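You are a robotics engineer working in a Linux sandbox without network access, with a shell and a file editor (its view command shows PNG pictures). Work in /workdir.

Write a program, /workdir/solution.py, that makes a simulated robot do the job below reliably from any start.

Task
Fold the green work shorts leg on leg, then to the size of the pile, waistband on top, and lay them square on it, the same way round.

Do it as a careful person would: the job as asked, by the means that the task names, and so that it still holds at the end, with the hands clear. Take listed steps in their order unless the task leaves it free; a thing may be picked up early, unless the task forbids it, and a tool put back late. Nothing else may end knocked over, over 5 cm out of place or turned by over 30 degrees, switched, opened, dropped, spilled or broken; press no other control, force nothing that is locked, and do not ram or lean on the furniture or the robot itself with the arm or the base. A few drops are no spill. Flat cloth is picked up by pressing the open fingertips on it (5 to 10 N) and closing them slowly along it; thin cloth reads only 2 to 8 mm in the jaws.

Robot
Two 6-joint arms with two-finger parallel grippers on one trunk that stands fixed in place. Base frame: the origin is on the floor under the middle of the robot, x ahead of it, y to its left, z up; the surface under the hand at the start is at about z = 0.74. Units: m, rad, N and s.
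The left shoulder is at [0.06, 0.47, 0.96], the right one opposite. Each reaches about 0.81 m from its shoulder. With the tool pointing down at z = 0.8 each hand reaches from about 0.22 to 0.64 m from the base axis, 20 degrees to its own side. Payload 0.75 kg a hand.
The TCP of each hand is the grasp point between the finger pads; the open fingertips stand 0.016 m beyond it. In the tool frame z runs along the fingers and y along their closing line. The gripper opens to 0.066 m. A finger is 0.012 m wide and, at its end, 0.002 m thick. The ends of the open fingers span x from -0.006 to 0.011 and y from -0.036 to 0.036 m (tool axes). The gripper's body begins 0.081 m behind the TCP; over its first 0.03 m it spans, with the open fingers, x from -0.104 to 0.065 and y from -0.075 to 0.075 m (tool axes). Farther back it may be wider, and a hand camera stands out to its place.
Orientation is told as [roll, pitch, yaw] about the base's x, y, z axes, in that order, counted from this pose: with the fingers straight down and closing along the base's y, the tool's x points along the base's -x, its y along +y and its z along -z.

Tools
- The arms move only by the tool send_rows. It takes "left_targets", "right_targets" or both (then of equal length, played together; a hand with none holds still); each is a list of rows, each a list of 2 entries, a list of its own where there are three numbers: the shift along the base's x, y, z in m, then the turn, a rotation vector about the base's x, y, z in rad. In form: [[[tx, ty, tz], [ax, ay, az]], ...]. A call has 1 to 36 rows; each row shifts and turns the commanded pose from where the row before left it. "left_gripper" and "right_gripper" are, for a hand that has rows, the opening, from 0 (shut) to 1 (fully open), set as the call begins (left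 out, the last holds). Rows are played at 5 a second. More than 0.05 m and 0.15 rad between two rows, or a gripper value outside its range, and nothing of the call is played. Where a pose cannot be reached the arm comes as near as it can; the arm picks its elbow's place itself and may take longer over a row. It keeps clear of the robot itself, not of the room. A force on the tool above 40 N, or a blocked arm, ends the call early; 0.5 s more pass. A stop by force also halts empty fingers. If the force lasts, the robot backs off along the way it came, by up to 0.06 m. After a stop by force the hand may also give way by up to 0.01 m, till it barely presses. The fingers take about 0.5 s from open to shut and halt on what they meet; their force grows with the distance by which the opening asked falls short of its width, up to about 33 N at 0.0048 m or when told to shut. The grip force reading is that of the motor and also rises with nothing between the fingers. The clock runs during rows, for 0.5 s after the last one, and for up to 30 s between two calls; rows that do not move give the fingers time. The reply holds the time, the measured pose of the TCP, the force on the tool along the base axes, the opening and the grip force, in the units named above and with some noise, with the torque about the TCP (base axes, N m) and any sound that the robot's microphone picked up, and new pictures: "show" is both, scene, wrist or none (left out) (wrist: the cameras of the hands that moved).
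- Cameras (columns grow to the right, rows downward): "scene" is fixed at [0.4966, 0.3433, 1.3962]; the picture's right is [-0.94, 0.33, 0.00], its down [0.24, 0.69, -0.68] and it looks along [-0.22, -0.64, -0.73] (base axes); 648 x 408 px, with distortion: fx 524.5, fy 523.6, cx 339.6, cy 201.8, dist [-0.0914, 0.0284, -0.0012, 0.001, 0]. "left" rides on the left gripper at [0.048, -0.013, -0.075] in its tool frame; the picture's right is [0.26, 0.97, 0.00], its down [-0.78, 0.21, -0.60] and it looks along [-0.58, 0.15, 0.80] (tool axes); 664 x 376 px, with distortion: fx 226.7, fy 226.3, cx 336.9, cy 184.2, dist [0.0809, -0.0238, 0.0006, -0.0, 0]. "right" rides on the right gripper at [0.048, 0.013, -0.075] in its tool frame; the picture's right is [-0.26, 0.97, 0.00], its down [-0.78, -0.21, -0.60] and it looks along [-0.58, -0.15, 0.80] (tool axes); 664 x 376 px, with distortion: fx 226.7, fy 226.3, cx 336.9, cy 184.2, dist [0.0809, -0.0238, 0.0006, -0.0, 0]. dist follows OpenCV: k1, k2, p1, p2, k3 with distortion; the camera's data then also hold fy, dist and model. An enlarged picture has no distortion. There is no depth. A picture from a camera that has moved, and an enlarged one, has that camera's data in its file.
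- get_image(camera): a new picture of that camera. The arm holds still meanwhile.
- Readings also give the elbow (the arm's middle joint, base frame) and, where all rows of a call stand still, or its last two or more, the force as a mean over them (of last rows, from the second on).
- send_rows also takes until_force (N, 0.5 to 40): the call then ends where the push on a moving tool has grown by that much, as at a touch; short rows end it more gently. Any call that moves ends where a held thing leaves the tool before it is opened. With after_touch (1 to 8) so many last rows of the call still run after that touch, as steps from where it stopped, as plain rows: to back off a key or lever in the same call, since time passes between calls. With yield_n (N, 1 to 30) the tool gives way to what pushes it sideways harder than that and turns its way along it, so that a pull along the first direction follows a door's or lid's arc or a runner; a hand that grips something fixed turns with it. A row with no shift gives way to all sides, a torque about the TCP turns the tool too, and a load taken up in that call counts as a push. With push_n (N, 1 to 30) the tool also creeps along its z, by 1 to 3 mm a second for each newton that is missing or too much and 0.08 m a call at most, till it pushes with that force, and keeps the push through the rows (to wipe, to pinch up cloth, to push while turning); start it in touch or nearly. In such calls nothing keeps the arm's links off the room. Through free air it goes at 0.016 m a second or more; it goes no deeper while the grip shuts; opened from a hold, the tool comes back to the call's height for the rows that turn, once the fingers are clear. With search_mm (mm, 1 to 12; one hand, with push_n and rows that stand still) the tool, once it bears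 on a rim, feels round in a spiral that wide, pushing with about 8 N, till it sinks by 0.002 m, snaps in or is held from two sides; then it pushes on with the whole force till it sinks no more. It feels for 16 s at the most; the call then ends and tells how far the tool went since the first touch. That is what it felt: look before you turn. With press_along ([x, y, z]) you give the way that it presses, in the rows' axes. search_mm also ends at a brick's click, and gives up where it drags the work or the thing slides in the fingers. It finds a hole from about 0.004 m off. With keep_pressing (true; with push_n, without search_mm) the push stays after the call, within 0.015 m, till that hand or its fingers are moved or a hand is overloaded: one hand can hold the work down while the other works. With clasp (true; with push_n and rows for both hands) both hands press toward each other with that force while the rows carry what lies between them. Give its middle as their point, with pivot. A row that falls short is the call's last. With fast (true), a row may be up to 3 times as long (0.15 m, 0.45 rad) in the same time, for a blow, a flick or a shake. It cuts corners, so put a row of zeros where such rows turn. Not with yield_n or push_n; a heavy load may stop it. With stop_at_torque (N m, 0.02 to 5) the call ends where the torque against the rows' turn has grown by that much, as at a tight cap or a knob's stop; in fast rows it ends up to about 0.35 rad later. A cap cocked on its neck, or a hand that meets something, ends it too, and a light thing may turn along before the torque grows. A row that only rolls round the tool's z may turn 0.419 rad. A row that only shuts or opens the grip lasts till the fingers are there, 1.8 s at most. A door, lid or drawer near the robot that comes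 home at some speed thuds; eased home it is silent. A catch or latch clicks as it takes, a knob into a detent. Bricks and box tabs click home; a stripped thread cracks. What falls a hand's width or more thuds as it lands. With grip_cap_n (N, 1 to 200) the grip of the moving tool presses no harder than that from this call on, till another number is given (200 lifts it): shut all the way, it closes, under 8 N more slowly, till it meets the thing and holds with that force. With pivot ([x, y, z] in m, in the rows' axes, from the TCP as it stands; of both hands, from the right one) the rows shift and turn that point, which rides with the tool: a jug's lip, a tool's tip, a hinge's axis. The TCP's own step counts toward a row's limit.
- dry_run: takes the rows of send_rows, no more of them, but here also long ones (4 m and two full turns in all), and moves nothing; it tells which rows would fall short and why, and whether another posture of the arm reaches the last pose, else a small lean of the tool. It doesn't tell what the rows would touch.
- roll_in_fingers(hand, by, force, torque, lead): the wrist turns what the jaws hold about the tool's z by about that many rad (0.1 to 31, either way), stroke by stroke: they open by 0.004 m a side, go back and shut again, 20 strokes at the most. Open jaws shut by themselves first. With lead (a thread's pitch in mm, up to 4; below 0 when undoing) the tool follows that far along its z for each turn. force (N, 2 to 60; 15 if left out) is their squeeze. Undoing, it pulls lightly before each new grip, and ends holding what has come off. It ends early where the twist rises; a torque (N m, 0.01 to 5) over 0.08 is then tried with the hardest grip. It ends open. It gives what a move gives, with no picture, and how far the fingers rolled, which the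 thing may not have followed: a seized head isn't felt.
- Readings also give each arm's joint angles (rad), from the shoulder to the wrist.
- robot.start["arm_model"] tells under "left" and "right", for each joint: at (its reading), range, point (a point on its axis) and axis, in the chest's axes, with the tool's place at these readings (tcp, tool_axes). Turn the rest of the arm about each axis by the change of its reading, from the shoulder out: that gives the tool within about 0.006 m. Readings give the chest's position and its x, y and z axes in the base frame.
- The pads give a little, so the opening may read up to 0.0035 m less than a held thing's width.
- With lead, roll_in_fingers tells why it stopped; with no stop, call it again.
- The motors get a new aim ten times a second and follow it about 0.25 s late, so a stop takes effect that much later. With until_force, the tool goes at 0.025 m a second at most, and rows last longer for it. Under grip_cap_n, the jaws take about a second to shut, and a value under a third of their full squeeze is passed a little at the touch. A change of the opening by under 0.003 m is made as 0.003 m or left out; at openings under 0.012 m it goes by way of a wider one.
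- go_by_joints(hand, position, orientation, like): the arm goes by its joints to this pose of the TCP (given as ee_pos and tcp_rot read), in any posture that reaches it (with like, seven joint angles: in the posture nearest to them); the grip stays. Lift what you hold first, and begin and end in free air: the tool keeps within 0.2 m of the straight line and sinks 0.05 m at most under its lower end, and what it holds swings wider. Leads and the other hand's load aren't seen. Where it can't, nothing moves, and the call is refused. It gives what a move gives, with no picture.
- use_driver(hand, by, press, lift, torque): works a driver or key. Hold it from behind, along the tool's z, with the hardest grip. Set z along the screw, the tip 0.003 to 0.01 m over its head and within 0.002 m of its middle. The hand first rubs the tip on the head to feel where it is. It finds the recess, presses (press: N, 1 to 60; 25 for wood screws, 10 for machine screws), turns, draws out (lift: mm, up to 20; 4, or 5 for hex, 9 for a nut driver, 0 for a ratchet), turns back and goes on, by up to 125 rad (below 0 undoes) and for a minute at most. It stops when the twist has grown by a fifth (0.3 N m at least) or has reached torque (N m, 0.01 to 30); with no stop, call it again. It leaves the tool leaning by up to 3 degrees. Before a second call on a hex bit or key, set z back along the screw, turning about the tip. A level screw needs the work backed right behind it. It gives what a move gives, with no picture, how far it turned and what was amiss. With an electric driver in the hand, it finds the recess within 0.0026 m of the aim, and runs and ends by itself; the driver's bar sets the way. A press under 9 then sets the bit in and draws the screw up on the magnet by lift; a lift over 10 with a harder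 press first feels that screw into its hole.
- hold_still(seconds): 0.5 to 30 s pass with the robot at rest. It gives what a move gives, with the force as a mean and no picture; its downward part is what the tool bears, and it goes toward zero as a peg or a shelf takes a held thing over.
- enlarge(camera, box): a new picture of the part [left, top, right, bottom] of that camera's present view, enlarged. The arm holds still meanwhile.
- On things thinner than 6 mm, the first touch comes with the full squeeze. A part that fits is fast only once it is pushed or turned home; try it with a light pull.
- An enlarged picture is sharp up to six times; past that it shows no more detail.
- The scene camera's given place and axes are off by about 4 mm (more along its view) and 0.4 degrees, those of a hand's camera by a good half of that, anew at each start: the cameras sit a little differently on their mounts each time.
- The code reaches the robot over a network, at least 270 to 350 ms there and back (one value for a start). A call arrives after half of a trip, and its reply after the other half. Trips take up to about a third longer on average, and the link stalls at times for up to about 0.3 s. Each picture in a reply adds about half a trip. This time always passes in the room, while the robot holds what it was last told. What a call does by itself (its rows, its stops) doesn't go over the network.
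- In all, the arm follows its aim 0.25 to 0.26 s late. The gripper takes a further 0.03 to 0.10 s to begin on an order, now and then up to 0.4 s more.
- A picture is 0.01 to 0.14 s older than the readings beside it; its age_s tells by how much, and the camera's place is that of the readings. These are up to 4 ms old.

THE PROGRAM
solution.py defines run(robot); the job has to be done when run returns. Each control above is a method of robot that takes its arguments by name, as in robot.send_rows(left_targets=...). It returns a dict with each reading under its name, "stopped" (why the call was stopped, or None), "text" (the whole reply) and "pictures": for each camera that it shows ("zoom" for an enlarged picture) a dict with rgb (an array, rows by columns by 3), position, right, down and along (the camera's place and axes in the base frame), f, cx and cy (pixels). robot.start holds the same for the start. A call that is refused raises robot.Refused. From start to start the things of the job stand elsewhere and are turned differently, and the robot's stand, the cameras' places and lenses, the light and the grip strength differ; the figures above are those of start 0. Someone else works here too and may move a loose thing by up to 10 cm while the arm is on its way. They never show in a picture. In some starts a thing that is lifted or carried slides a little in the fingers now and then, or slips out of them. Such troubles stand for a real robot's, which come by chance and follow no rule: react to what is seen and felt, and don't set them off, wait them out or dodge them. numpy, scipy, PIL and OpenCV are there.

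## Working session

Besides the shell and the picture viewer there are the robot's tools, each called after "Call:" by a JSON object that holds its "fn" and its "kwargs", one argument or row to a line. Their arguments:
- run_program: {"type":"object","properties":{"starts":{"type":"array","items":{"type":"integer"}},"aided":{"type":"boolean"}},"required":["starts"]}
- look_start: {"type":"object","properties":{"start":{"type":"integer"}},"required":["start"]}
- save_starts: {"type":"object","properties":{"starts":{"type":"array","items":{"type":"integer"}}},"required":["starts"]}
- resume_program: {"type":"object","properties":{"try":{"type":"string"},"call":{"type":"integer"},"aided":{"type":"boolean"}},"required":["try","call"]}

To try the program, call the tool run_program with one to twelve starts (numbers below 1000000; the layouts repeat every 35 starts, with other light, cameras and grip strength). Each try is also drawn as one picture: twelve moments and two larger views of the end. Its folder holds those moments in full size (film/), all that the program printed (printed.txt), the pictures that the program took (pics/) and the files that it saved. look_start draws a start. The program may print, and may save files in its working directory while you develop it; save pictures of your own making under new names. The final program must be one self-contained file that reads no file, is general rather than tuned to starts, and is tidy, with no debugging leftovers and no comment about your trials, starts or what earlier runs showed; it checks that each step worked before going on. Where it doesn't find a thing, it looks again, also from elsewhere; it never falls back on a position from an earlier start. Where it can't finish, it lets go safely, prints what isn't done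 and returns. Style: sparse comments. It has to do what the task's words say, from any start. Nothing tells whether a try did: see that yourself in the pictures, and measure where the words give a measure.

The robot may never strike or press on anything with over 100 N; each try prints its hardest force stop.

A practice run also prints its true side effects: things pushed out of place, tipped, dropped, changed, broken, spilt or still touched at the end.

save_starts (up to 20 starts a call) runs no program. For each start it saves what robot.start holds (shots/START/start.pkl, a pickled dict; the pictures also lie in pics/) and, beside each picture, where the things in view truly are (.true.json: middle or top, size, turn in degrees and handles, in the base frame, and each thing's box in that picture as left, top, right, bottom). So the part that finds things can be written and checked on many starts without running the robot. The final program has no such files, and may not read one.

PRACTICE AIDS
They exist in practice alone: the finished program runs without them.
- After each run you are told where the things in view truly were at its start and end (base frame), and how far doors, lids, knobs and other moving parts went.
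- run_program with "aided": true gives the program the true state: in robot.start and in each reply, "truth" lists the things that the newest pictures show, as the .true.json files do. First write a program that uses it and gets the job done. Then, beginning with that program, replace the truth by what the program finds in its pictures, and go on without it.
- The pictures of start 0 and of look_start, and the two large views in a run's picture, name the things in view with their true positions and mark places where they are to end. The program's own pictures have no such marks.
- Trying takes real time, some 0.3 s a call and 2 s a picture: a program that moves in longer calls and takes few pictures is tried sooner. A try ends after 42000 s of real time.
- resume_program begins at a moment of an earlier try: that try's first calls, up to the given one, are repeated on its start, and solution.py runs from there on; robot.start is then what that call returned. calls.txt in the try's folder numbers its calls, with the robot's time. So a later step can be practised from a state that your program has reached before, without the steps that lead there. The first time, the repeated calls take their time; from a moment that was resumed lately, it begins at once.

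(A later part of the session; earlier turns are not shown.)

```bash
cd /workdir; wc -l dev/*.py solution.py; cat dev/j3.py
```

```text
    33 dev/an.py
     3 dev/build.py
    32 dev/cal.py
    43 dev/common.py
   382 dev/core.py
   295 dev/core_old.py
    46 dev/dbg.py
    28 dev/e1.py
   130 dev/e10.py
    40 dev/e2.py
    33 dev/e3.py
    64 dev/e4.py
   121 dev/e5.py
    17 dev/e6.py
   125 dev/e7.py
    82 dev/e8.py
    54 dev/e9.py
    30 dev/fake.py
    24 dev/ik.py
   255 dev/j1.py
   330 dev/j2.py
   451 dev/j3.py
   113 dev/lib0.py
   152 dev/lib1.py
     8 dev/mont.py
   155 dev/rig.py
    13 dev/rv.py
    19 dev/sheet.py
     8 dev/sheet2.py
    14 dev/tr.py
     5 dev/v1.py
    90 dev/vis.py
     7 dev/w1.py
    44 dev/x1.py
    44 dev/x2.py
    22 dev/z.py
  1048 solution.py
  4360 total


# ---------------------------------------------------------------- finding things

class Trouble(Exception):
    pass


class Slip(Trouble):
    def __init__(self):
        super().__init__('the shorts slipped out of the fingers')


Thing = namedtuple('Thing', 'name shape rim levels enough eyes')
BOTH = {'left': 0.17, 'right': -0.17}
SPREAD_OUT = Thing('spread shorts', FLAT, 'rim', (ZT - 0.002, ZT + 0.002), 0.27, BOTH)
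LEG_ON_LEG = Thing('halved shorts', HALVED, 'rim', (ZT + 0.002, ZT + 0.014), 0.4, BOTH)
PACKAGE = Thing('folded shorts', FOLDED, 'rim', (ZT + 0.008, ZT + 0.016), 0.3, {'left': 0.1})
PILE = Thing('pile', FOLDED, 'tan_rim', (0.76, 0.768), 0.5, {'right': 0.0})
ON_PILE = PACKAGE._replace(levels=(0.778, 0.79), eyes=PILE.eyes)


def over(hand, xy, yaw):
    """A stand for looking down, as near to the place as the hand gets."""
    way = np.maximum(xy, [0.32, -1]) - SHOULDER[hand][:2]
    return SHOULDER[hand][:2] + way * min(1, 0.55 / np.linalg.norm(way)), 1.03, D(yaw), D(-12)


def find(rig, thing, views, guess, span):
    """The thing's pose and edges. Where too little of it shows, the hands look again from other sides."""
    middle = loc(guess, *thing.shape.P.mean(0))
    for yaws in ((), (-60, 60), (-110, 0)):
        if yaws:
            views = [v for yaw in yaws for v in rig.look(**{h: over(h, middle + [0, y], SIDE[h] * yaw) for h, y in thing.eyes.items()})]
            span = np.maximum(span, (0.14, 0.14, 0.4))
        edges = gather(views, *thing.levels, thing.rim)
        pose = locate(thing.shape, edges, guess, span)
        note('find', thing.name, pose, support(thing.shape, edges, pose))
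        if support(thing.shape, edges, pose)[0] > thing.enough:
            return pose, edges
    raise Trouble(f'the {thing.name} could not be made out')


def survey(rig):
    """Calibrates arms and cameras on the spread shorts; their pose and the pile's."""
    looks = [rig.views()]
    for yaw, z in ((50, 0.93), (0, 1.0), (80, 1.03)):
        looks.append(rig.look(left=([0.36, 0.25], z, D(-yaw), D(-10)), right=([0.36, -0.1], z, D(yaw), D(-10))))
        pose = locate(FLAT, gather(looks[-2], ZT, ZT), np.array([0.22, 0.04, 0]))
        rig.errors, poses = calibrate(looks, [pose] * len(looks), rig.errors)
        if support(FLAT, gather(looks[-1], ZT, ZT), poses[-1])[0] > 0.45:
            break
    else:
        raise Trouble('the spread shorts could not be made out')
    views = looks[0] + rig.look(right=([0.38, -0.45], 1.04, 0, D(-15)))
    pile = find(rig, PILE, views, np.array([0.43, -0.5, 0]), (0.2, 0.22, 0.6))[0]
    note('survey', poses[-1], pile, support(FLAT, gather(looks[-1], ZT, ZT), poses[-1]))
    return poses[-1], pile


def pile_stands(pile):
    return [(loc(pile, -0.03, 0.0), 1.04, pile[2], D(-20)), (loc(pile, -0.02, 0.09), 1.04, pile[2] + D(80), D(-12))]


def find_spread(rig, guess):
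    """The poses of the seat and of each leg."""
    views = rig.look(left=(loc(guess, 0.38, 0.05), 0.95, guess[2], D(8)), right=(loc(guess, 0.08, -0.05), 0.95, guess[2], D(-15)))
    pose, edges = find(rig, SPREAD_OUT, views, guess, (0.1, 0.1, 0.25))
    seat = refine(SEAT, edges, pose)
    legs = {h: locate(LEG[h], edges, seat, (0.03, 0.03, 0.16)) for h in HANDS}
    note('flat', seat, support(SEAT, edges, seat), *[x for h in HANDS for x in (legs[h], support(LEG[h], edges, legs[h]))])
    return seat, legs


def find_halved(rig, guess, pile):
    """The halved shorts' pose and edges, and the pile's pose."""
    a = guess[2]
    views = rig.look(left=(loc(guess, 0.34, -0.08), 0.99, a - D(90), D(-15)), right=(loc(guess, 0.05, -0.14), 0.99, a, D(-15)))
    lefts = [(loc(guess, 0.4, -0.11), 0.99, a - D(180), D(-15)), (loc(guess, 0.27, -0.19), 0.99, a - D(270), D(-15))]
    above = [v for left, right in zip(lefts, pile_stands(pile)) for v in rig.look(left=left, right=right)]
    pile = find(rig, PILE, above, pile, (0.13, 0.13, 0.3))[0]
    return *find(rig, LEG_ON_LEG, views + above, guess, (0.06, 0.06, 0.2)), pile


# ---------------------------------------------------------------- leg on leg

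def slide(rig, start, end, level):
    """Slides the spread shorts from one pose to another under both hands, which press about that far up from the hems."""
    ks = np.linspace(0, 1, 7)
    spots = np.array([(s, l) for s in np.arange(0.08, 0.43, 0.02) for l in np.arange(-0.26, 0.27, 0.02)
                      if abs(l) < np.interp(s, *HALF[5:-1].T) - 0.05 and (s > 0.24 or abs(l) > 0.08)])
    swing = end[2] - start[2]
    track = np.array([(1 - k) * loc(start, 0.23) + k * loc(end, 0.23) + (spots - [0.23, 0]) @ rot2(start[2] + k * swing).T for k in ks])
    cost = {}
    for h in HANDS:
        r = np.linalg.norm(track - SHOULDER[h][:2], axis=2)
        cost[h] = 5 * np.maximum(r.max(0) - 0.6, 0) + 10 * np.maximum(0.26 - track[..., 0].min(0), 0) + 10 * np.maximum(0.3 - r.min(0), 0)
    apart = np.linalg.norm(spots[:, None] - spots, axis=2)
    off = np.linalg.norm((spots[:, None] + spots) / 2 - [level, 0], axis=2)
    order = (track[:, :, None, 1] - track[:, None, :, 1]).min(0)
    total = cost['left'][:, None] + cost['right'] - np.minimum(apart, 0.34) + 0.7 * off
    total += 5 * np.maximum(0.24 - apart, 0) + 5 * np.maximum(0.1 - order, 0)
    pick = np.unravel_index(total.argmin(), total.shape)
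    rig.stroke({h: [rig.lean(h, at(p, ZT), ori(swing * (k - 0.5)), 0.025) for p, k in zip(track[:, i], ks)] for h, i in zip(HANDS, pick)}, 0.035)


def in_reach(rig, seat):
    spots = {'left': loc(seat, 0.44), 'right': loc(seat, 0.03)}
    note('reach', [rig.strain(h, *rig.spot(h, xy, seat[2]), 0.015) for h, xy in spots.items()], spots['right'], np.linalg.norm(spots['left'] - SHOULDER['left'][:2]))
    return spots['right'][0] > 0.205 and all(rig.strain(h, *rig.spot(h, xy, seat[2]), 0.015) < 0.008 for h, xy in spots.items())


def bring_in_reach(rig, seat):
    """Slides the shorts to where one hand reaches the hems and the other the waistband."""
    for _ in range(2):
        x = np.clip(seat[0] - 0.02, 0.232, 0.26)
        goal = np.array([x, np.clip(seat[1], 0.02, 0.055), D(22 + (x - 0.232) * 100)])
        if seat[0] < 0.205:
            ahead = np.array([0.235, (seat[1] + goal[1]) / 2, seat[2]])
            slide(rig, seat, ahead, 0.34)
            seat = ahead
        slide(rig, seat, goal, 0.23)
        seat, legs = find_spread(rig, goal)
        if in_reach(rig, seat):
            return seat, legs
    raise Trouble('the shorts could not be brought within reach')


def close_legs(rig, seat, legs):
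    """Draws each leg straight, then pushes the two together; the expected pose of the gap between their hems."""
    ways = {h: (loc(legs[h], 0.11, 0.168 * k), loc(seat, 0.116, 0.17 * k), loc(seat, 0.118, 0.121 * k)) for h, k in SIDE.items()}
    rig.stroke({h: [rig.lean(h, at(p, ZT), ori(seat[2]), 0.02) for p in way] for h, way in ways.items()}, 0.015)
    return np.r_[loc(seat, 0.037), seat[2]]


def grasp(rig, spots, force):
    for attempt in range(3):
        rig.pinch(spots, force + attempt)
        spots = {h: spot for h, spot in spots.items() if not rig.holds(h)}
        if not spots:
            return
        rig.rise(spots, 0.05)
        rig.hover(spots, 1)
    raise Trouble('the cloth could not be pinched')


def take_hems(rig, seat, legs):
    """Lifts the inner corners of both hems in one pinch; how far inside the hems it lies, or None if a leg was missed."""
    guess = close_legs(rig, seat, legs)
    rig.move({'left': rig.route('left', at(loc(seat, 0.3, 0.2), 0.93), ori(seat[2] + D(60), D(-5)))}, grip=1)
    rig.hover({'right': rig.spot('right', guess, seat[2], 0, 4)}, 1, 0.04, show='wrist', hold=1)
    view = rig.view('right')
    line, contrast = seam(view, guess, 0.06)
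    line = line if contrast > 0.06 else guess
    left, right = (loc(line, hem_edge(view, line, k) + 0.016, 0.03 * k + HEM_AIM) for k in SIDE.values())
    yaw = seat[2] + np.clip(wrap(heading(left - right) - np.pi / 2 - seat[2]), -0.25, 0.25)
    spots = {'right': rig.spot('right', (left + right) / 2, yaw, 0, 4)}
    note('hem', guess, line, contrast, left, right)
    rig.hover(spots, 1, 0.025)
    grasp(rig, spots, 8)
    tip, R = rig.pose('right')
    place = np.r_[tip[:2], seat[2]]

    def along(s, z):
        return rig.lean('right', at(loc(place, s), ZT + z), R)

    # A leg that was missed stays where its corner lay.
    rig.move({'right': along(0.05, 0.08)}, show='wrist')
    view = rig.view('right')
    corners = [loc(place, np.arange(0, 0.012, 0.002)[:, None], k * np.arange(0.012, 0.04, 0.002)) for k in SIDE.values()]
    stayed = [view.sample(view.green, view.project(at(corner, ZT))).mean() for corner in corners]
    note('hems', rig.width('right'), stayed, tip[:2] - (left + right) / 2)
    if rig.holds('right') and max(stayed) < 0.5:
        rig.move({'right': along(0.01, 0.1)})
        return 0.016 + (tip[:2] - (left + right) / 2) @ u(seat[2])
    rig.move({'right': along(-0.012, 0.02)})
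    rig.press({'right': along(-0.008, 0.002)}, 3)
    rig.release(['right'])


class Bar:
    """Both hands holding cloth on a level line, from the first hand to the second."""

    def __init__(self, rig, first, second, yaws, span=None):
        A, B = rig.pose(first)[0], rig.pose(second)[0]
        self.rig, self.middle, self.angle = rig, (A + B)[:2] / 2, heading(B - A)
        self.start = np.linalg.norm((B - A)[:2])
        self.span = span or self.start + 0.002
        self.hands = {h: (k, yaw, p[2], Rot.from_matrix(ori(self.angle + yaw).T @ rig.goal(h)[1]).as_rotvec())
                      for h, k, yaw, p in zip((first, second), (-0.5, 0.5), yaws, (A, B))}

    def poses(self, middle, angle, z, done=1.0):
        span = self.start + min(1, 2 * done) * (self.span - self.start)
        poses = {}
        for h, (k, yaw, low, lean) in self.hands.items():
            tip = at(middle + k * span * u(angle), max(z, low if done < 1 else 0))
            arm = heading(tip - SHOULDER[h])
            R = ori(np.clip(angle + yaw, arm - 2.7, arm + 2.7)) @ turn((1 - done) * lean)
            poses[h] = self.rig.lean(h, tip, R, 0.01 if z < 0.8 else -0.005)
        return poses

    def play(self, steps):
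        if not self.rig.move({h: [q[h] for q in steps] for h in HANDS}, show='both') and all(map(self.rig.holds, HANDS)):
            self.rig.move(steps[-1], step=0.03)
        return all(map(self.rig.holds, HANDS))

    def lift(self, middle, angle, height):
        """Lifts the cloth till it hangs; if a hand loses it, the other puts it back."""
        steps = [self.poses(self.middle + (middle - self.middle) * k**1.5, self.angle + wrap(angle - self.angle) * k**1.5,
                            ZT + height * min(1, 1.25 * k), k) for k in np.linspace(0, 1, 11)[1:]]
        if not self.play(steps):
            self.play([q for q in steps[::-1] if q['left'][0][2] <= self.rig.pose('left')[0][2] + 0.01] or steps[:1])
            self.rig.release(HANDS)
            raise Slip()

    def lay(self, start, end, angle, top, bottom):
        steps = [self.poses(start + (end - start) * k, angle, ZT + bottom + (top - bottom) * (1 - k**1.17)) for k in np.linspace(0, 1, 9)[1:]]
        if not self.play(steps):
            self.play(steps[-1:])


def clearance(pile):
    """How far to the left of the usual place the folds must be laid."""
    return np.clip(max(loc(pile, s, 0.16)[1] for s in (-0.14, 0.1)) + 0.27, 0, 0.025)


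def hang_and_lay(rig, seat, inset, pile):
    """Adds the waistband's middle to the held hems, lets the legs fall together and lays them down; their expected pose."""
    rig.hover({'left': rig.spot('left', loc(seat, 0.44), seat[2], 0, 2.5)}, 1, show='wrist', hold=1)
    guess = np.r_[loc(seat, 0.42), seat[2] + np.pi]
    line, contrast = seam(rig.view('left'), guess, 0.026)
    note('waist', guess, line, contrast)
    if contrast < 0.05 or np.linalg.norm(line[:2] - guess[:2]) > 0.025:
        line = guess
    grasp(rig, {'left': rig.spot('left', loc(np.r_[line[:2], seat[2]], 0.02, -0.013), seat[2], 0, 2.5)}, 8)
    bar = Bar(rig, 'right', 'left', (0, 0), (rig.pose('left')[0][:2] - seat[:2]) @ u(seat[2]) + 0.002 - inset)
    note('span', bar.start, bar.span)
    angle = D(82)
    end = np.array([0.265, -0.19 + clearance(pile)]) + bar.span / 2 * u(angle)
    top = end + 0.305 * u(angle - np.pi / 2)
    bar.lift(top, angle, 0.315)
    bar.lay(top, end, angle, 0.28, 0.012)
    guess = np.r_[rig.pose('left')[0][:2] - rot2(angle + D(3)) @ [0.44, -0.02], angle + D(3)]
    rig.release(HANDS)
    return guess


def fold_legs(rig, seat, pile):
    seat, legs = bring_in_reach(rig, seat)
    for attempt in range(4):
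        if attempt:
            seat, legs = find_spread(rig, seat)
            if not in_reach(rig, seat):
                seat, legs = bring_in_reach(rig, seat)
        inset = take_hems(rig, seat, legs)
        if inset is not None:
            with suppress(Slip):
                return hang_and_lay(rig, seat, inset, pile)
    raise Trouble('the shorts could not be lifted by both hems')


# ---------------------------------------------------------------- to the pile's size

def fold_line(pose, edges):
    """The two places to pinch for a fold as long and as wide as the pile, and its slant."""
    lines = [border(edges, loc(pose, s, l), pose[2] + D(facing), length) for s, l, facing, length in
             ((0.48, -0.11, 0, 0.17), (0.22, 0, 90, 0.08), (0.35, 0, 90, 0.22), (0.08, -0.314, -84.7, 0.15), (0.225, -0.2865, -80, 0.07))]
    waist, crotch, back, leg, hip = (np.array([usual, 0]) if line is None else line for line, usual in zip(lines, (0, -0.018, -0.011, -0.003, -0.006)))
    width = 0.303 + back[0] + 0.06 * back[1] + leg[0] - 0.08 * leg[1]
    slant = np.clip((WIDTH - width) / 1.8, 0, 0.02)
    s = 0.48 + waist[0] - LENGTH
    inner, outer = crotch[0] - 0.022, -0.256 - hip[0]
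    spare = min(inner - outer - 0.216, 0) / 2
    note('line', lines, width, slant)
    return loc(pose, s + slant / 2, inner - spare), loc(pose, s - slant / 2, outer + spare), slant / 0.216


def tuck_legs(rig, pose, edges, pile):
    """Lifts the halved shorts at the fold and lays the waist part over the legs. The right hand keeps its corner."""
    A, B, slant = fold_line(pose, edges)
    g = heading(B - A)
    note('across', A, B, np.linalg.norm(B - A))
    spots = {'left': rig.spot('left', A, g - np.pi, D(-6)), 'right': rig.spot('right', B, g)}
    rig.move({'left': rig.route('left', at(A + [0, 0.03], 0.86), spots['left'][1]),
              'right': rig.route('right', at(B - [0, 0.07], 0.88), ori(g, 0.2))}, grip=1)
    rig.hover(spots, 1, hold=1)
    grasp(rig, spots, 7)
    bar = Bar(rig, 'left', 'right', (-np.pi, 0))
    angle = D(-41)
    end = np.array([0.285, -0.06 + clearance(pile)]) + bar.span / 2 * u(angle)
    top = end + 0.235 * u(angle + np.pi / 2)
    bar.lift(top, angle, 0.228)
    bar.lay(top, end, angle, 0.195, 0.02)
    angle += np.pi / 2 + slant
    guess = np.r_[rig.pose('left')[0][:2] - rot2(angle) @ [-0.12, 0.133], angle]
    rig.release(['left'])
    return guess


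def fold_across(rig, pose, pile):
    for _ in range(3):
        pose, edges, pile = find_halved(rig, pose, pile)
        note('halved', pose, support(HALVED, edges, pose), 0, 'pile', pile)
        with suppress(Slip):
            return tuck_legs(rig, pose, edges, pile), pile
    raise Slip()


# ---------------------------------------------------------------- onto the pile

def tow_path(start, end, hitch):
    """Grip places and headings that draw the folded shorts from one pose to another, like a trailer."""
    trail, slant = 0.187, D(49)
    axle = hitch + trail * u(slant)
    way = np.linalg.norm(loc(end, *axle) - loc(start, *axle))
    count = int(np.clip(way / 0.025, 4, 18))

    def path(x):
        angles = np.r_[start[2], x[1:], end[2]]
        axles = loc(start, *axle) - x[0] * np.cumsum(u((angles[1:] + angles[:-1]) / 2 + slant).T, 0)
        return axles - trail * u(angles[1:] + slant).T, angles[1:]

    def cost(x):
        places, angles = path(x)
        reach = np.linalg.norm(places - SHOULDER['right'][:2], axis=1)
        beyond = np.vstack([places + 0.19 * u(angles - 0.32).T, places + 0.12 * u(angles - 1.0).T]) - end[:2]
        limits = np.r_[reach - 0.69, 0.23 - places[:, 0], np.minimum(beyond[:, 0] - 0.17, -0.04 - beyond[:, 1])]
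        steer = np.diff(np.r_[start[2], angles]) * np.interp(x[0] * np.arange(count)[::-1], [0, 0.15], [2.5, 1])
        return np.r_[(places[-1] - loc(end, *hitch)) / 0.003, steer / np.sqrt(0.8 * way / count), np.maximum(limits, 0) / 0.004]

    return path(least_squares(cost, np.r_[way / count, np.linspace(start[2], end[2], count + 1)[1:-1]], x_scale=0.03).x)


def watch(rig, pose):
    """A pose from which the left camera looks along the waistband."""
    band = loc(pose, 0.134, 0.06)
    eyes = SHOULDER['left'][:2] + np.concatenate([r * u(np.arange(-1.15, -0.2, 0.03)).T for r in (0.45, 0.5, 0.55, 0.6)])
    p = (eyes - band) @ rot2(pose[2])
    eye = eyes[np.argmin(abs(p[:, 1] - 0.3) + 2 * abs(p[:, 0]))]
    pitch = np.arctan2(np.linalg.norm(band - eye) + 0.09, 0.38) - D(14)
    return rig.lean('left', at(eye, 1.1), ori(heading(band - eye), pitch))


def tow(rig, pose, slant, pile):
    """Draws the shorts onto the pile by their lifted corner, steering by the waistband; where they then lie."""
    goal = np.r_[loc(pile, *LEAD[:2]), pile[2] + LEAD[2]]
    hitch = (rig.pose('right')[0][:2] - pose[:2]) @ rot2(pose[2])
    lag = np.zeros(3)
    for rest in (0.25, 0.15, 0.09, 0.045, 0.0):
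        places, angles = tow_path(pose, goal, hitch)
        ahead = np.r_[np.cumsum(np.linalg.norm(np.diff(places[::-1], axis=0), axis=1))[::-1], 0]
        last = np.argmin(abs(ahead - rest))
        tips = at(places, np.interp(ahead, [0, 0.12], [0.797, 0.84])) + lag
        path = [rig.lean('right', tip, ori(a - np.pi / 2)) for tip, a in zip(tips[:last + 1], angles)]
        angle = angles[last]
        whole = rig.move({'right': path, 'left': watch(rig, np.r_[places[last] - rot2(angle) @ hitch, angle])}, step=0.035, hold=1, show='wrist')
        tip = rig.pose('right')[0]
        if whole:
            lag = np.clip(rig.goal('right')[0] - tip, -0.015, 0.015)
        else:
            angle = angles[np.argmin(np.linalg.norm(places - tip[:2], axis=1))]
        band = border(gather([rig.view('left')], 0.765, 0.765), tip[:2] + rot2(angle) @ ([0.134, 0.06] - hitch), angle + slant, 0.17, 0.06)
        note('tow', hitch, tip, places[last], np.degrees(angle), band, len(places), last, np.linalg.norm(places[-1] - loc(goal, *hitch)))
        if band is not None and abs(band[1]) < 0.25:
            angle += 0.75 * band[1]
        pose = np.r_[tip[:2] - rot2(angle) @ hitch, angle]
        if not rig.holds('right'):
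            break
    return pose


def look_down(rig, pose):
    return [v for stand in pile_stands(pose) for v in rig.look(right=stand, left=([0.36, 0.25], 1.0, D(-60), 0)) if v.camera == 'right']


def lies_on(pile, xy):
    return np.abs((xy - pile[:2]) @ rot2(pile[2])).max() < 0.14


def take_corner(rig, pose, pile):
    """Finds the folded shorts again and pinches the outer end of their fold."""
    thing = ON_PILE if lies_on(pile, pose[:2]) else PACKAGE._replace(eyes=PILE.eyes)
    pose, _, slant = bounds(*find(rig, thing, look_down(rig, pose), pose, (0.15, 0.15, 0.6)))
    corner = loc(pose, -0.1, -0.085)
    spots = {'right': rig.spot('right', corner, pose[2] - np.pi / 2, z=0.782 if lies_on(pile, corner) else 0.752)}
    rig.hover(spots, 1, 0.04)
    grasp(rig, spots, 7)
    return pose, slant


def lay_on_pile(rig, guess, pile):
    a = guess[2]
    views = rig.look(left=(loc(guess, 0.04, 0.1), 1.0, a - D(180), D(-12))) + rig.look(left=(loc(guess, -0.02, 0.11), 1.0, a - D(90), D(-12)))
    pose, size, slant = bounds(*find(rig, PACKAGE, [v for v in views if v.camera == 'left'], guess, (0.04, 0.04, 0.16)))
    note('package', pose, size, slant)
    afar = gather(views, *PILE.levels, PILE.rim)
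    rough = locate(FOLDED, afar, pile, (0.12, 0.12, 0.3))
    note('rough', rough - pile, support(FOLDED, afar, rough), support(FOLDED, afar, pile))
    if np.linalg.norm(rough[:2] - pile[:2]) > 0.045 and support(FOLDED, afar, rough)[0] > 0.35:
        rig.release(['right'])
        pile = find(rig, PILE, look_down(rig, rough), rough, (0.13, 0.13, 0.3))[0]
    for _ in range(3):
        if not rig.holds('right'):
            pose, slant = take_corner(rig, pose, pile)
        pose = tow(rig, pose, slant, pile)
        rig.release(['right'])
        if np.linalg.norm(pose[:2] - pile[:2]) < 0.04:
            return pile
    raise Slip()


def check(rig, pile):
    pose, size, _ = bounds(*find(rig, ON_PILE, look_down(rig, pile), pile, (0.06, 0.06, 0.2)))
    shift, swing = (pose[:2] - pile[:2]) @ rot2(pile[2]), wrap(pose[2] - pile[2])
    note('end', shift, np.degrees(swing), size)
    if max(abs(size - PILE_SIZE)) > 0.025:
        raise Trouble(f'the folded shorts measure {size[0]:.3f} by {size[1]:.3f} m')
    if max(abs(shift) + abs(size - PILE_SIZE) / 2) > 0.025 or abs(swing) > D(8):
        raise Trouble(f'they lie {np.linalg.norm(shift):.3f} m and {np.degrees(swing):.0f} degrees off the pile')


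def let_go(rig):
    """Sets down what the hands still hold and draws them clear."""
    holding = [h for h in HANDS if rig.holds(h)]
    rig.settle(HANDS)
    if holding:
        rig.move({h: rig.lean(h, at(rig.pose(h)[0], min(rig.pose(h)[0][2], 0.8)), rig.pose(h)[1]) for h in holding}, step=0.03)
    rig.release(HANDS)


def run(robot):
    rig = Rig(robot)
    undone = 'folding the shorts and laying them on the pile'
    try:
        pose, pile = survey(rig)
        pose = fold_legs(rig, pose, pile)
        undone = "folding the shorts to the pile's size and laying them on it"
        pose, pile = fold_across(rig, pose, pile)
        undone = 'laying the shorts neatly and square on the pile'
        check(rig, lay_on_pile(rig, pose, pile))
        print('The shorts lie folded on the pile.')
    except (Trouble, robot.Refused) as trouble:
        with suppress(robot.Refused):
            let_go(rig)
        print(f'Not done: {undone} ({trouble}).')


PILE_SIZE = np.array([0.274, 0.31])
LENGTH, WIDTH = 0.263, 0.311
HEM_AIM = 0.004
LEAD = 0.002, -0.002, D(-1.5)
```

```bash
cd /workdir; cat dev/rig.py; cat dev/build.py; cat dev/dbg.py dev/w1.py
```

```text
# ---------------------------------------------------------------- motion

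class Rig:
    """The two arms, driven in calibrated coordinates. A pose is (fingertips' middle, tool axes)."""

    def __init__(self, robot):
        self.robot, self.now = robot, robot.start
        self.errors = np.zeros(len(SPREAD))
        self.aim = {h: tool(self.now, h) for h in HANDS}
        self.whites = {c: View(c, self.now).white() for c in self.now['pictures']}

    def shifted(self, hand, tip, R, sign):
        """From a pose as read to the true one (sign 1), or back (sign -1)."""
        k = 15 * HANDS.index(hand)
        p, C = tip, R
        for _ in range(1 if sign > 0 else 3):
            e = sign * hinges(hand, p, C, p) @ self.errors[k:k + 9]
            p, C = tip + e[3:], turn(e[:3]) @ R
        return p, C

    def pose(self, hand):
        return self.shifted(hand, *tool(self.now, hand), 1)

    def goal(self, hand):
        return self.shifted(hand, *self.aim[hand], 1)

    def width(self, hand):
        return self.now[hand + '_width']

    def holds(self, hand):
        return 0.001 < self.width(hand) < 0.03

    def strain(self, hand, tip, R, sink=0.0):
        return strain(hand, *self.shifted(hand, tip, R, -1), sink).sum()

    def lean(self, hand, tip, R, sink=0.0, cost=(1, 1, 1)):
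        """The pose with the least lean from R that the arm can take."""
        p, C = self.shifted(hand, tip, R, -1)
        best = np.zeros(3)
        if strain(hand, p, C, sink).any():
            for span in (1.0, 0.25, 0.06, 0.015):
                v = best + span * TURNS
                best = v[np.argmin(((v * cost)**2).sum(1) + 300 * strain(hand, p, C @ turn(v), sink).sum(0))]
        return tip, R @ turn(best)

    def view(self, camera):
        reading = self.now if camera in self.now['pictures'] else self.robot.get_image(camera=camera)
        return View(camera, {**self.now, 'pictures': reading['pictures']}).place(self.errors).segment(self.whites[camera])

    def views(self):
        return [self.view(camera) for camera in self.whites]

    def send(self, **call):
        self.now = self.robot.send_rows(**call)
        return not (self.now['stopped'] or 'out of reach' in self.now['text'])

    def move(self, paths, step=0.048, grip=None, hold=0, show='none', **options):
        """Plays each hand's list of poses, in step with each other. False if the call ended early."""
        paths = {h: [self.aim[h]] + [self.shifted(h, *q, -1) for q in (p if isinstance(p, list) else [p])] for h, p in paths.items()}
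        legs = max(map(len, paths.values()))
        paths = {h: p + p[-1:] * (legs - len(p)) for h, p in paths.items()}
        spins = {h: np.array([between(a[1], b[1]) for a, b in zip(p, p[1:])]) for h, p in paths.items()}
        length = np.zeros(legs - 1)
        for h, p in paths.items():
            spin = np.linalg.norm(spins[h], axis=1)
            length = np.maximum(length, (np.linalg.norm(np.diff([q[0] for q in p], axis=0), axis=1) + 0.02 * spin) / step)
            length = np.maximum(length, spin / 0.145)
        marks = np.r_[0, np.cumsum(length + 1e-6)]
        count = int(np.ceil(marks[-1]))
        place = np.interp(np.linspace(0, marks[-1], count + 1), marks, np.arange(legs))
        leg = np.minimum(place.astype(int), legs - 2)
        rows = {}
        for h, p in paths.items():
            Rs = [turn(spins[h][i] * k) @ p[i][1] for i, k in zip(leg, place - leg)]
            tcps = [p[i][0] + k * (p[i + 1][0] - p[i][0]) - R @ TIP for i, k, R in zip(leg, place - leg, Rs)]
            rows[h] = [[(tcps[i + 1] - tcps[i]).tolist(), between(Rs[i], Rs[i + 1]).tolist()] for i in range(count)]
            rows[h] += [[[0, 0, 0], [0, 0, 0]]] * hold
        for i in range(0, count + hold, 36):
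            call = {h + '_targets': r[i:i + 36] for h, r in rows.items()}
            if grip is not None:
                call.update({h + '_gripper': grip[h] if isinstance(grip, dict) else grip for h in rows})
            if not self.send(show=show if i + 36 >= count + hold else 'none', **call, **options):
                self.settle(paths)
                return False
        self.aim.update({h: p[-1] for h, p in paths.items()})
        if 'push_n' in options:
            for h in paths:
                self.aim[h] = at(self.aim[h][0], tool(self.now, h)[0][2] - 0.008), self.aim[h][1]
        return True

    def settle(self, hands):
        """Counts the next move from where the hands are, so that it makes up for their lag."""
        self.aim.update({h: tool(self.now, h) for h in hands})

    def stay(self, hands, **options):
        return self.move({h: self.goal(h) for h in hands}, **options)

    def rise(self, hands, dz, **options):
        return self.move({h: self.lean(h, self.goal(h)[0] + dz * Z, self.goal(h)[1]) for h in hands}, **options)

    def release(self, hands):
        self.stay(hands, grip=0.8)
        self.rise(hands, 0.1)

    def route(self, hand, tip, R):
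        """A way to the pose on which the wrist turns within its range."""
        start = self.goal(hand)
        yaws = [heading(C[:2, 1] @ rot2(np.pi / 2)) for C in (start[1], R)]
        arms = [heading(p - SHOULDER[hand]) for p in (start[0], tip)]
        swing = wrap(yaws[1] - arms[1]) - wrap(yaws[0] - arms[0]) + arms[1] - arms[0]
        ks = np.linspace(0, 1, 2 + int(abs(swing) / 0.9))[1:-1]
        return [self.lean(hand, start[0] + k * (tip - start[0]), ori(yaws[0] + k * swing)) for k in ks] + [self.lean(hand, tip, R)]

    def look(self, **stands):
        """Pictures from the given (place, height, yaw, pitch) of each open hand."""
        paths = {h: self.route(h, at(xy, z), ori(yaw, pitch)) for h, (xy, z, yaw, pitch) in stands.items()}
        self.move(paths, grip=1, hold=1, show='both')
        return self.views()

    def hover(self, spots, opening, height=0.03, **options):
        paths = {h: self.route(h, p + (height + 0.04) * Z, R) + [(p + height * Z, R)] for h, (p, R) in spots.items()}
        return self.move(paths, grip=opening, **options)

    def press(self, spots, force):
        self.settle(spots)
        aims = {h: (p + at(-0.004 * u(heading(p - SHOULDER[h])), 0.004), R) for h, (p, R) in spots.items()}
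        return self.move(aims, step=0.015, hold=3, push_n=force, press_along=PRESS)

    def stroke(self, paths, step):
        """Slides the cloth under the shut fingertips."""
        first = {h: p[0] for h, p in paths.items()}
        self.hover(first, 0)
        self.press(first, 2)
        self.move({h: [(at(p, self.goal(h)[0][2]), R) for p, R in path[1:]] for h, path in paths.items()}, step=step, push_n=2, press_along=PRESS)
        self.rise(paths, 0.08)

    def spot(self, hand, xy, yaw, pitch=0.0, stiffness=1.5, z=ZT + 0.001):
        """The pose on the cloth nearest to the given yaw and pitch that keeps both fingertips level."""
        tip = at(xy, z)
        p, C = self.shifted(hand, tip, ori(yaw, pitch), -1)
        a, b = (x.ravel() for x in np.meshgrid(D(np.arange(-30, 31, 2)), D(np.arange(-50, 51, 2))))
        Rs = Rot.from_euler('ZY', np.c_[yaw + a, -pitch - b]).as_matrix() @ DOWN
        cost = (stiffness * a)**2 + b**2 + 300 * strain(hand, p, C @ ori(yaw, pitch).T @ Rs, 0.022).sum(0)
        return tip, Rs[cost.argmin()]

    def pinch(self, spots, force):
        self.press(spots, force)
        for _ in range(2):
            off = {h: np.arcsin(R[2, 1]) - np.arcsin(self.pose(h)[1][2, 1]) for h, (_, R) in spots.items()}
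            if max(map(abs, off.values())) > D(0.45):
                self.move({h: (self.goal(h)[0], self.goal(h)[1] @ turn([-1.2 * off[h], 0, 0])) for h in spots}, hold=1, push_n=force, press_along=PRESS)
        for opening in (0.8, 0.6, 0.4, 0):
            self.stay(spots, grip=opening)
import sys, pickle, glob, os
cams={int(os.path.basename(d)):[round(float(x),4) for x in pickle.load(open(d+'/start.pkl','rb'))['pictures']['scene']['position']] for d in glob.glob('shots/*')}
open('solution.py','w').write(''.join(open(f).read()+'\n' for f in sys.argv[1:])+'\nCAMS = '+repr(cams)+'\n')


import time, pickle, sys
np.set_printoptions(precision=4, suppress=True, linewidth=220)
_print = print
def print(*a):
    _print(*a, file=open('out.txt', 'a'))
def angs(R):
    a = np.degrees(Rot.from_matrix(R @ DOWN).as_euler('ZXY'))
    return np.array([a[0], -a[2], a[1]]).round(1)
LOG = []; T0 = time.time()
_send, _move = Rig.send, Rig.move
def send(s, **c):
    ok = _send(s, **c); LOG.append(dict(s.now, errors=s.errors.copy())); return ok
def move(s, paths, **k):
    want = {h: (p[-1] if isinstance(p, list) else p) for h, p in paths.items()}
    ok = _move(s, paths, **k); L = s.now
    f = sys._getframe(1); tag = f.f_code.co_name + '<' + f.f_back.f_code.co_name
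    extra = [l for l in L['text'].split('\n') if l and not l.startswith(('left_', 'right_', 't:', 'chest', 'left joints allow', 'right joints allow', 'pictures'))]
    print(f"[{len(LOG)} {tag}] t={L['t']} wall={time.time()-T0:.0f} {L['stopped'] or ''} {extra or ''}")
    for h in paths:
        p, R = s.pose(h)
        print('   ', h[0], p.round(3), angs(R), 'err', (1000*(p - want[h][0])).round(0), np.degrees(between(want[h][1], R) @ R).round(1), 'F', L[h + '_ft_force'], 'Tx', round(L[h + '_wrist_torque'] @ R[:, 0], 2), 'w', L[h + '_width'])
    t = truth(s)
    if t and L['pictures']: print('    T', np.array(t['own_corners']).round(3).tolist(), 'neck', t['neck'], 'top', t['top_z'], 'open', t['lies_open'])
    return ok
Rig.send, Rig.move = send, move
def truth(s, name='green'):
    for t in s.now.get('truth') or []:
        if t['name'].startswith(name) and (name == 'green' or t['centre'][2] > 0.757): return t
def save():
    pickle.dump(LOG, open('log.pkl', 'wb'))
def variant(robot, table):
    p = robot.start['pictures']['scene']['position']
    return min(table, key=lambda k: np.linalg.norm(np.array(CAMS[k]) - p))
def note(*a):
    def f(x):
        if isinstance(x, dict): return {k: f(v) for k, v in x.items()}
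        if isinstance(x, (list, tuple)): return [f(v) for v in x]
        if isinstance(x, np.ndarray): return x.round(4).tolist()
        if isinstance(x, (float, np.floating)): return round(float(x), 4)
        return x
    print('==', *[f(x) for x in a]); NOTES.append((len(LOG), f(a)))
NOTES = []
def save():
    pickle.dump(LOG, open('log.pkl', 'wb')); pickle.dump(NOTES, open('notes.pkl', 'wb'))

_run = run
def run(robot):
    try:
        _run(robot)
    finally:
        save()
```

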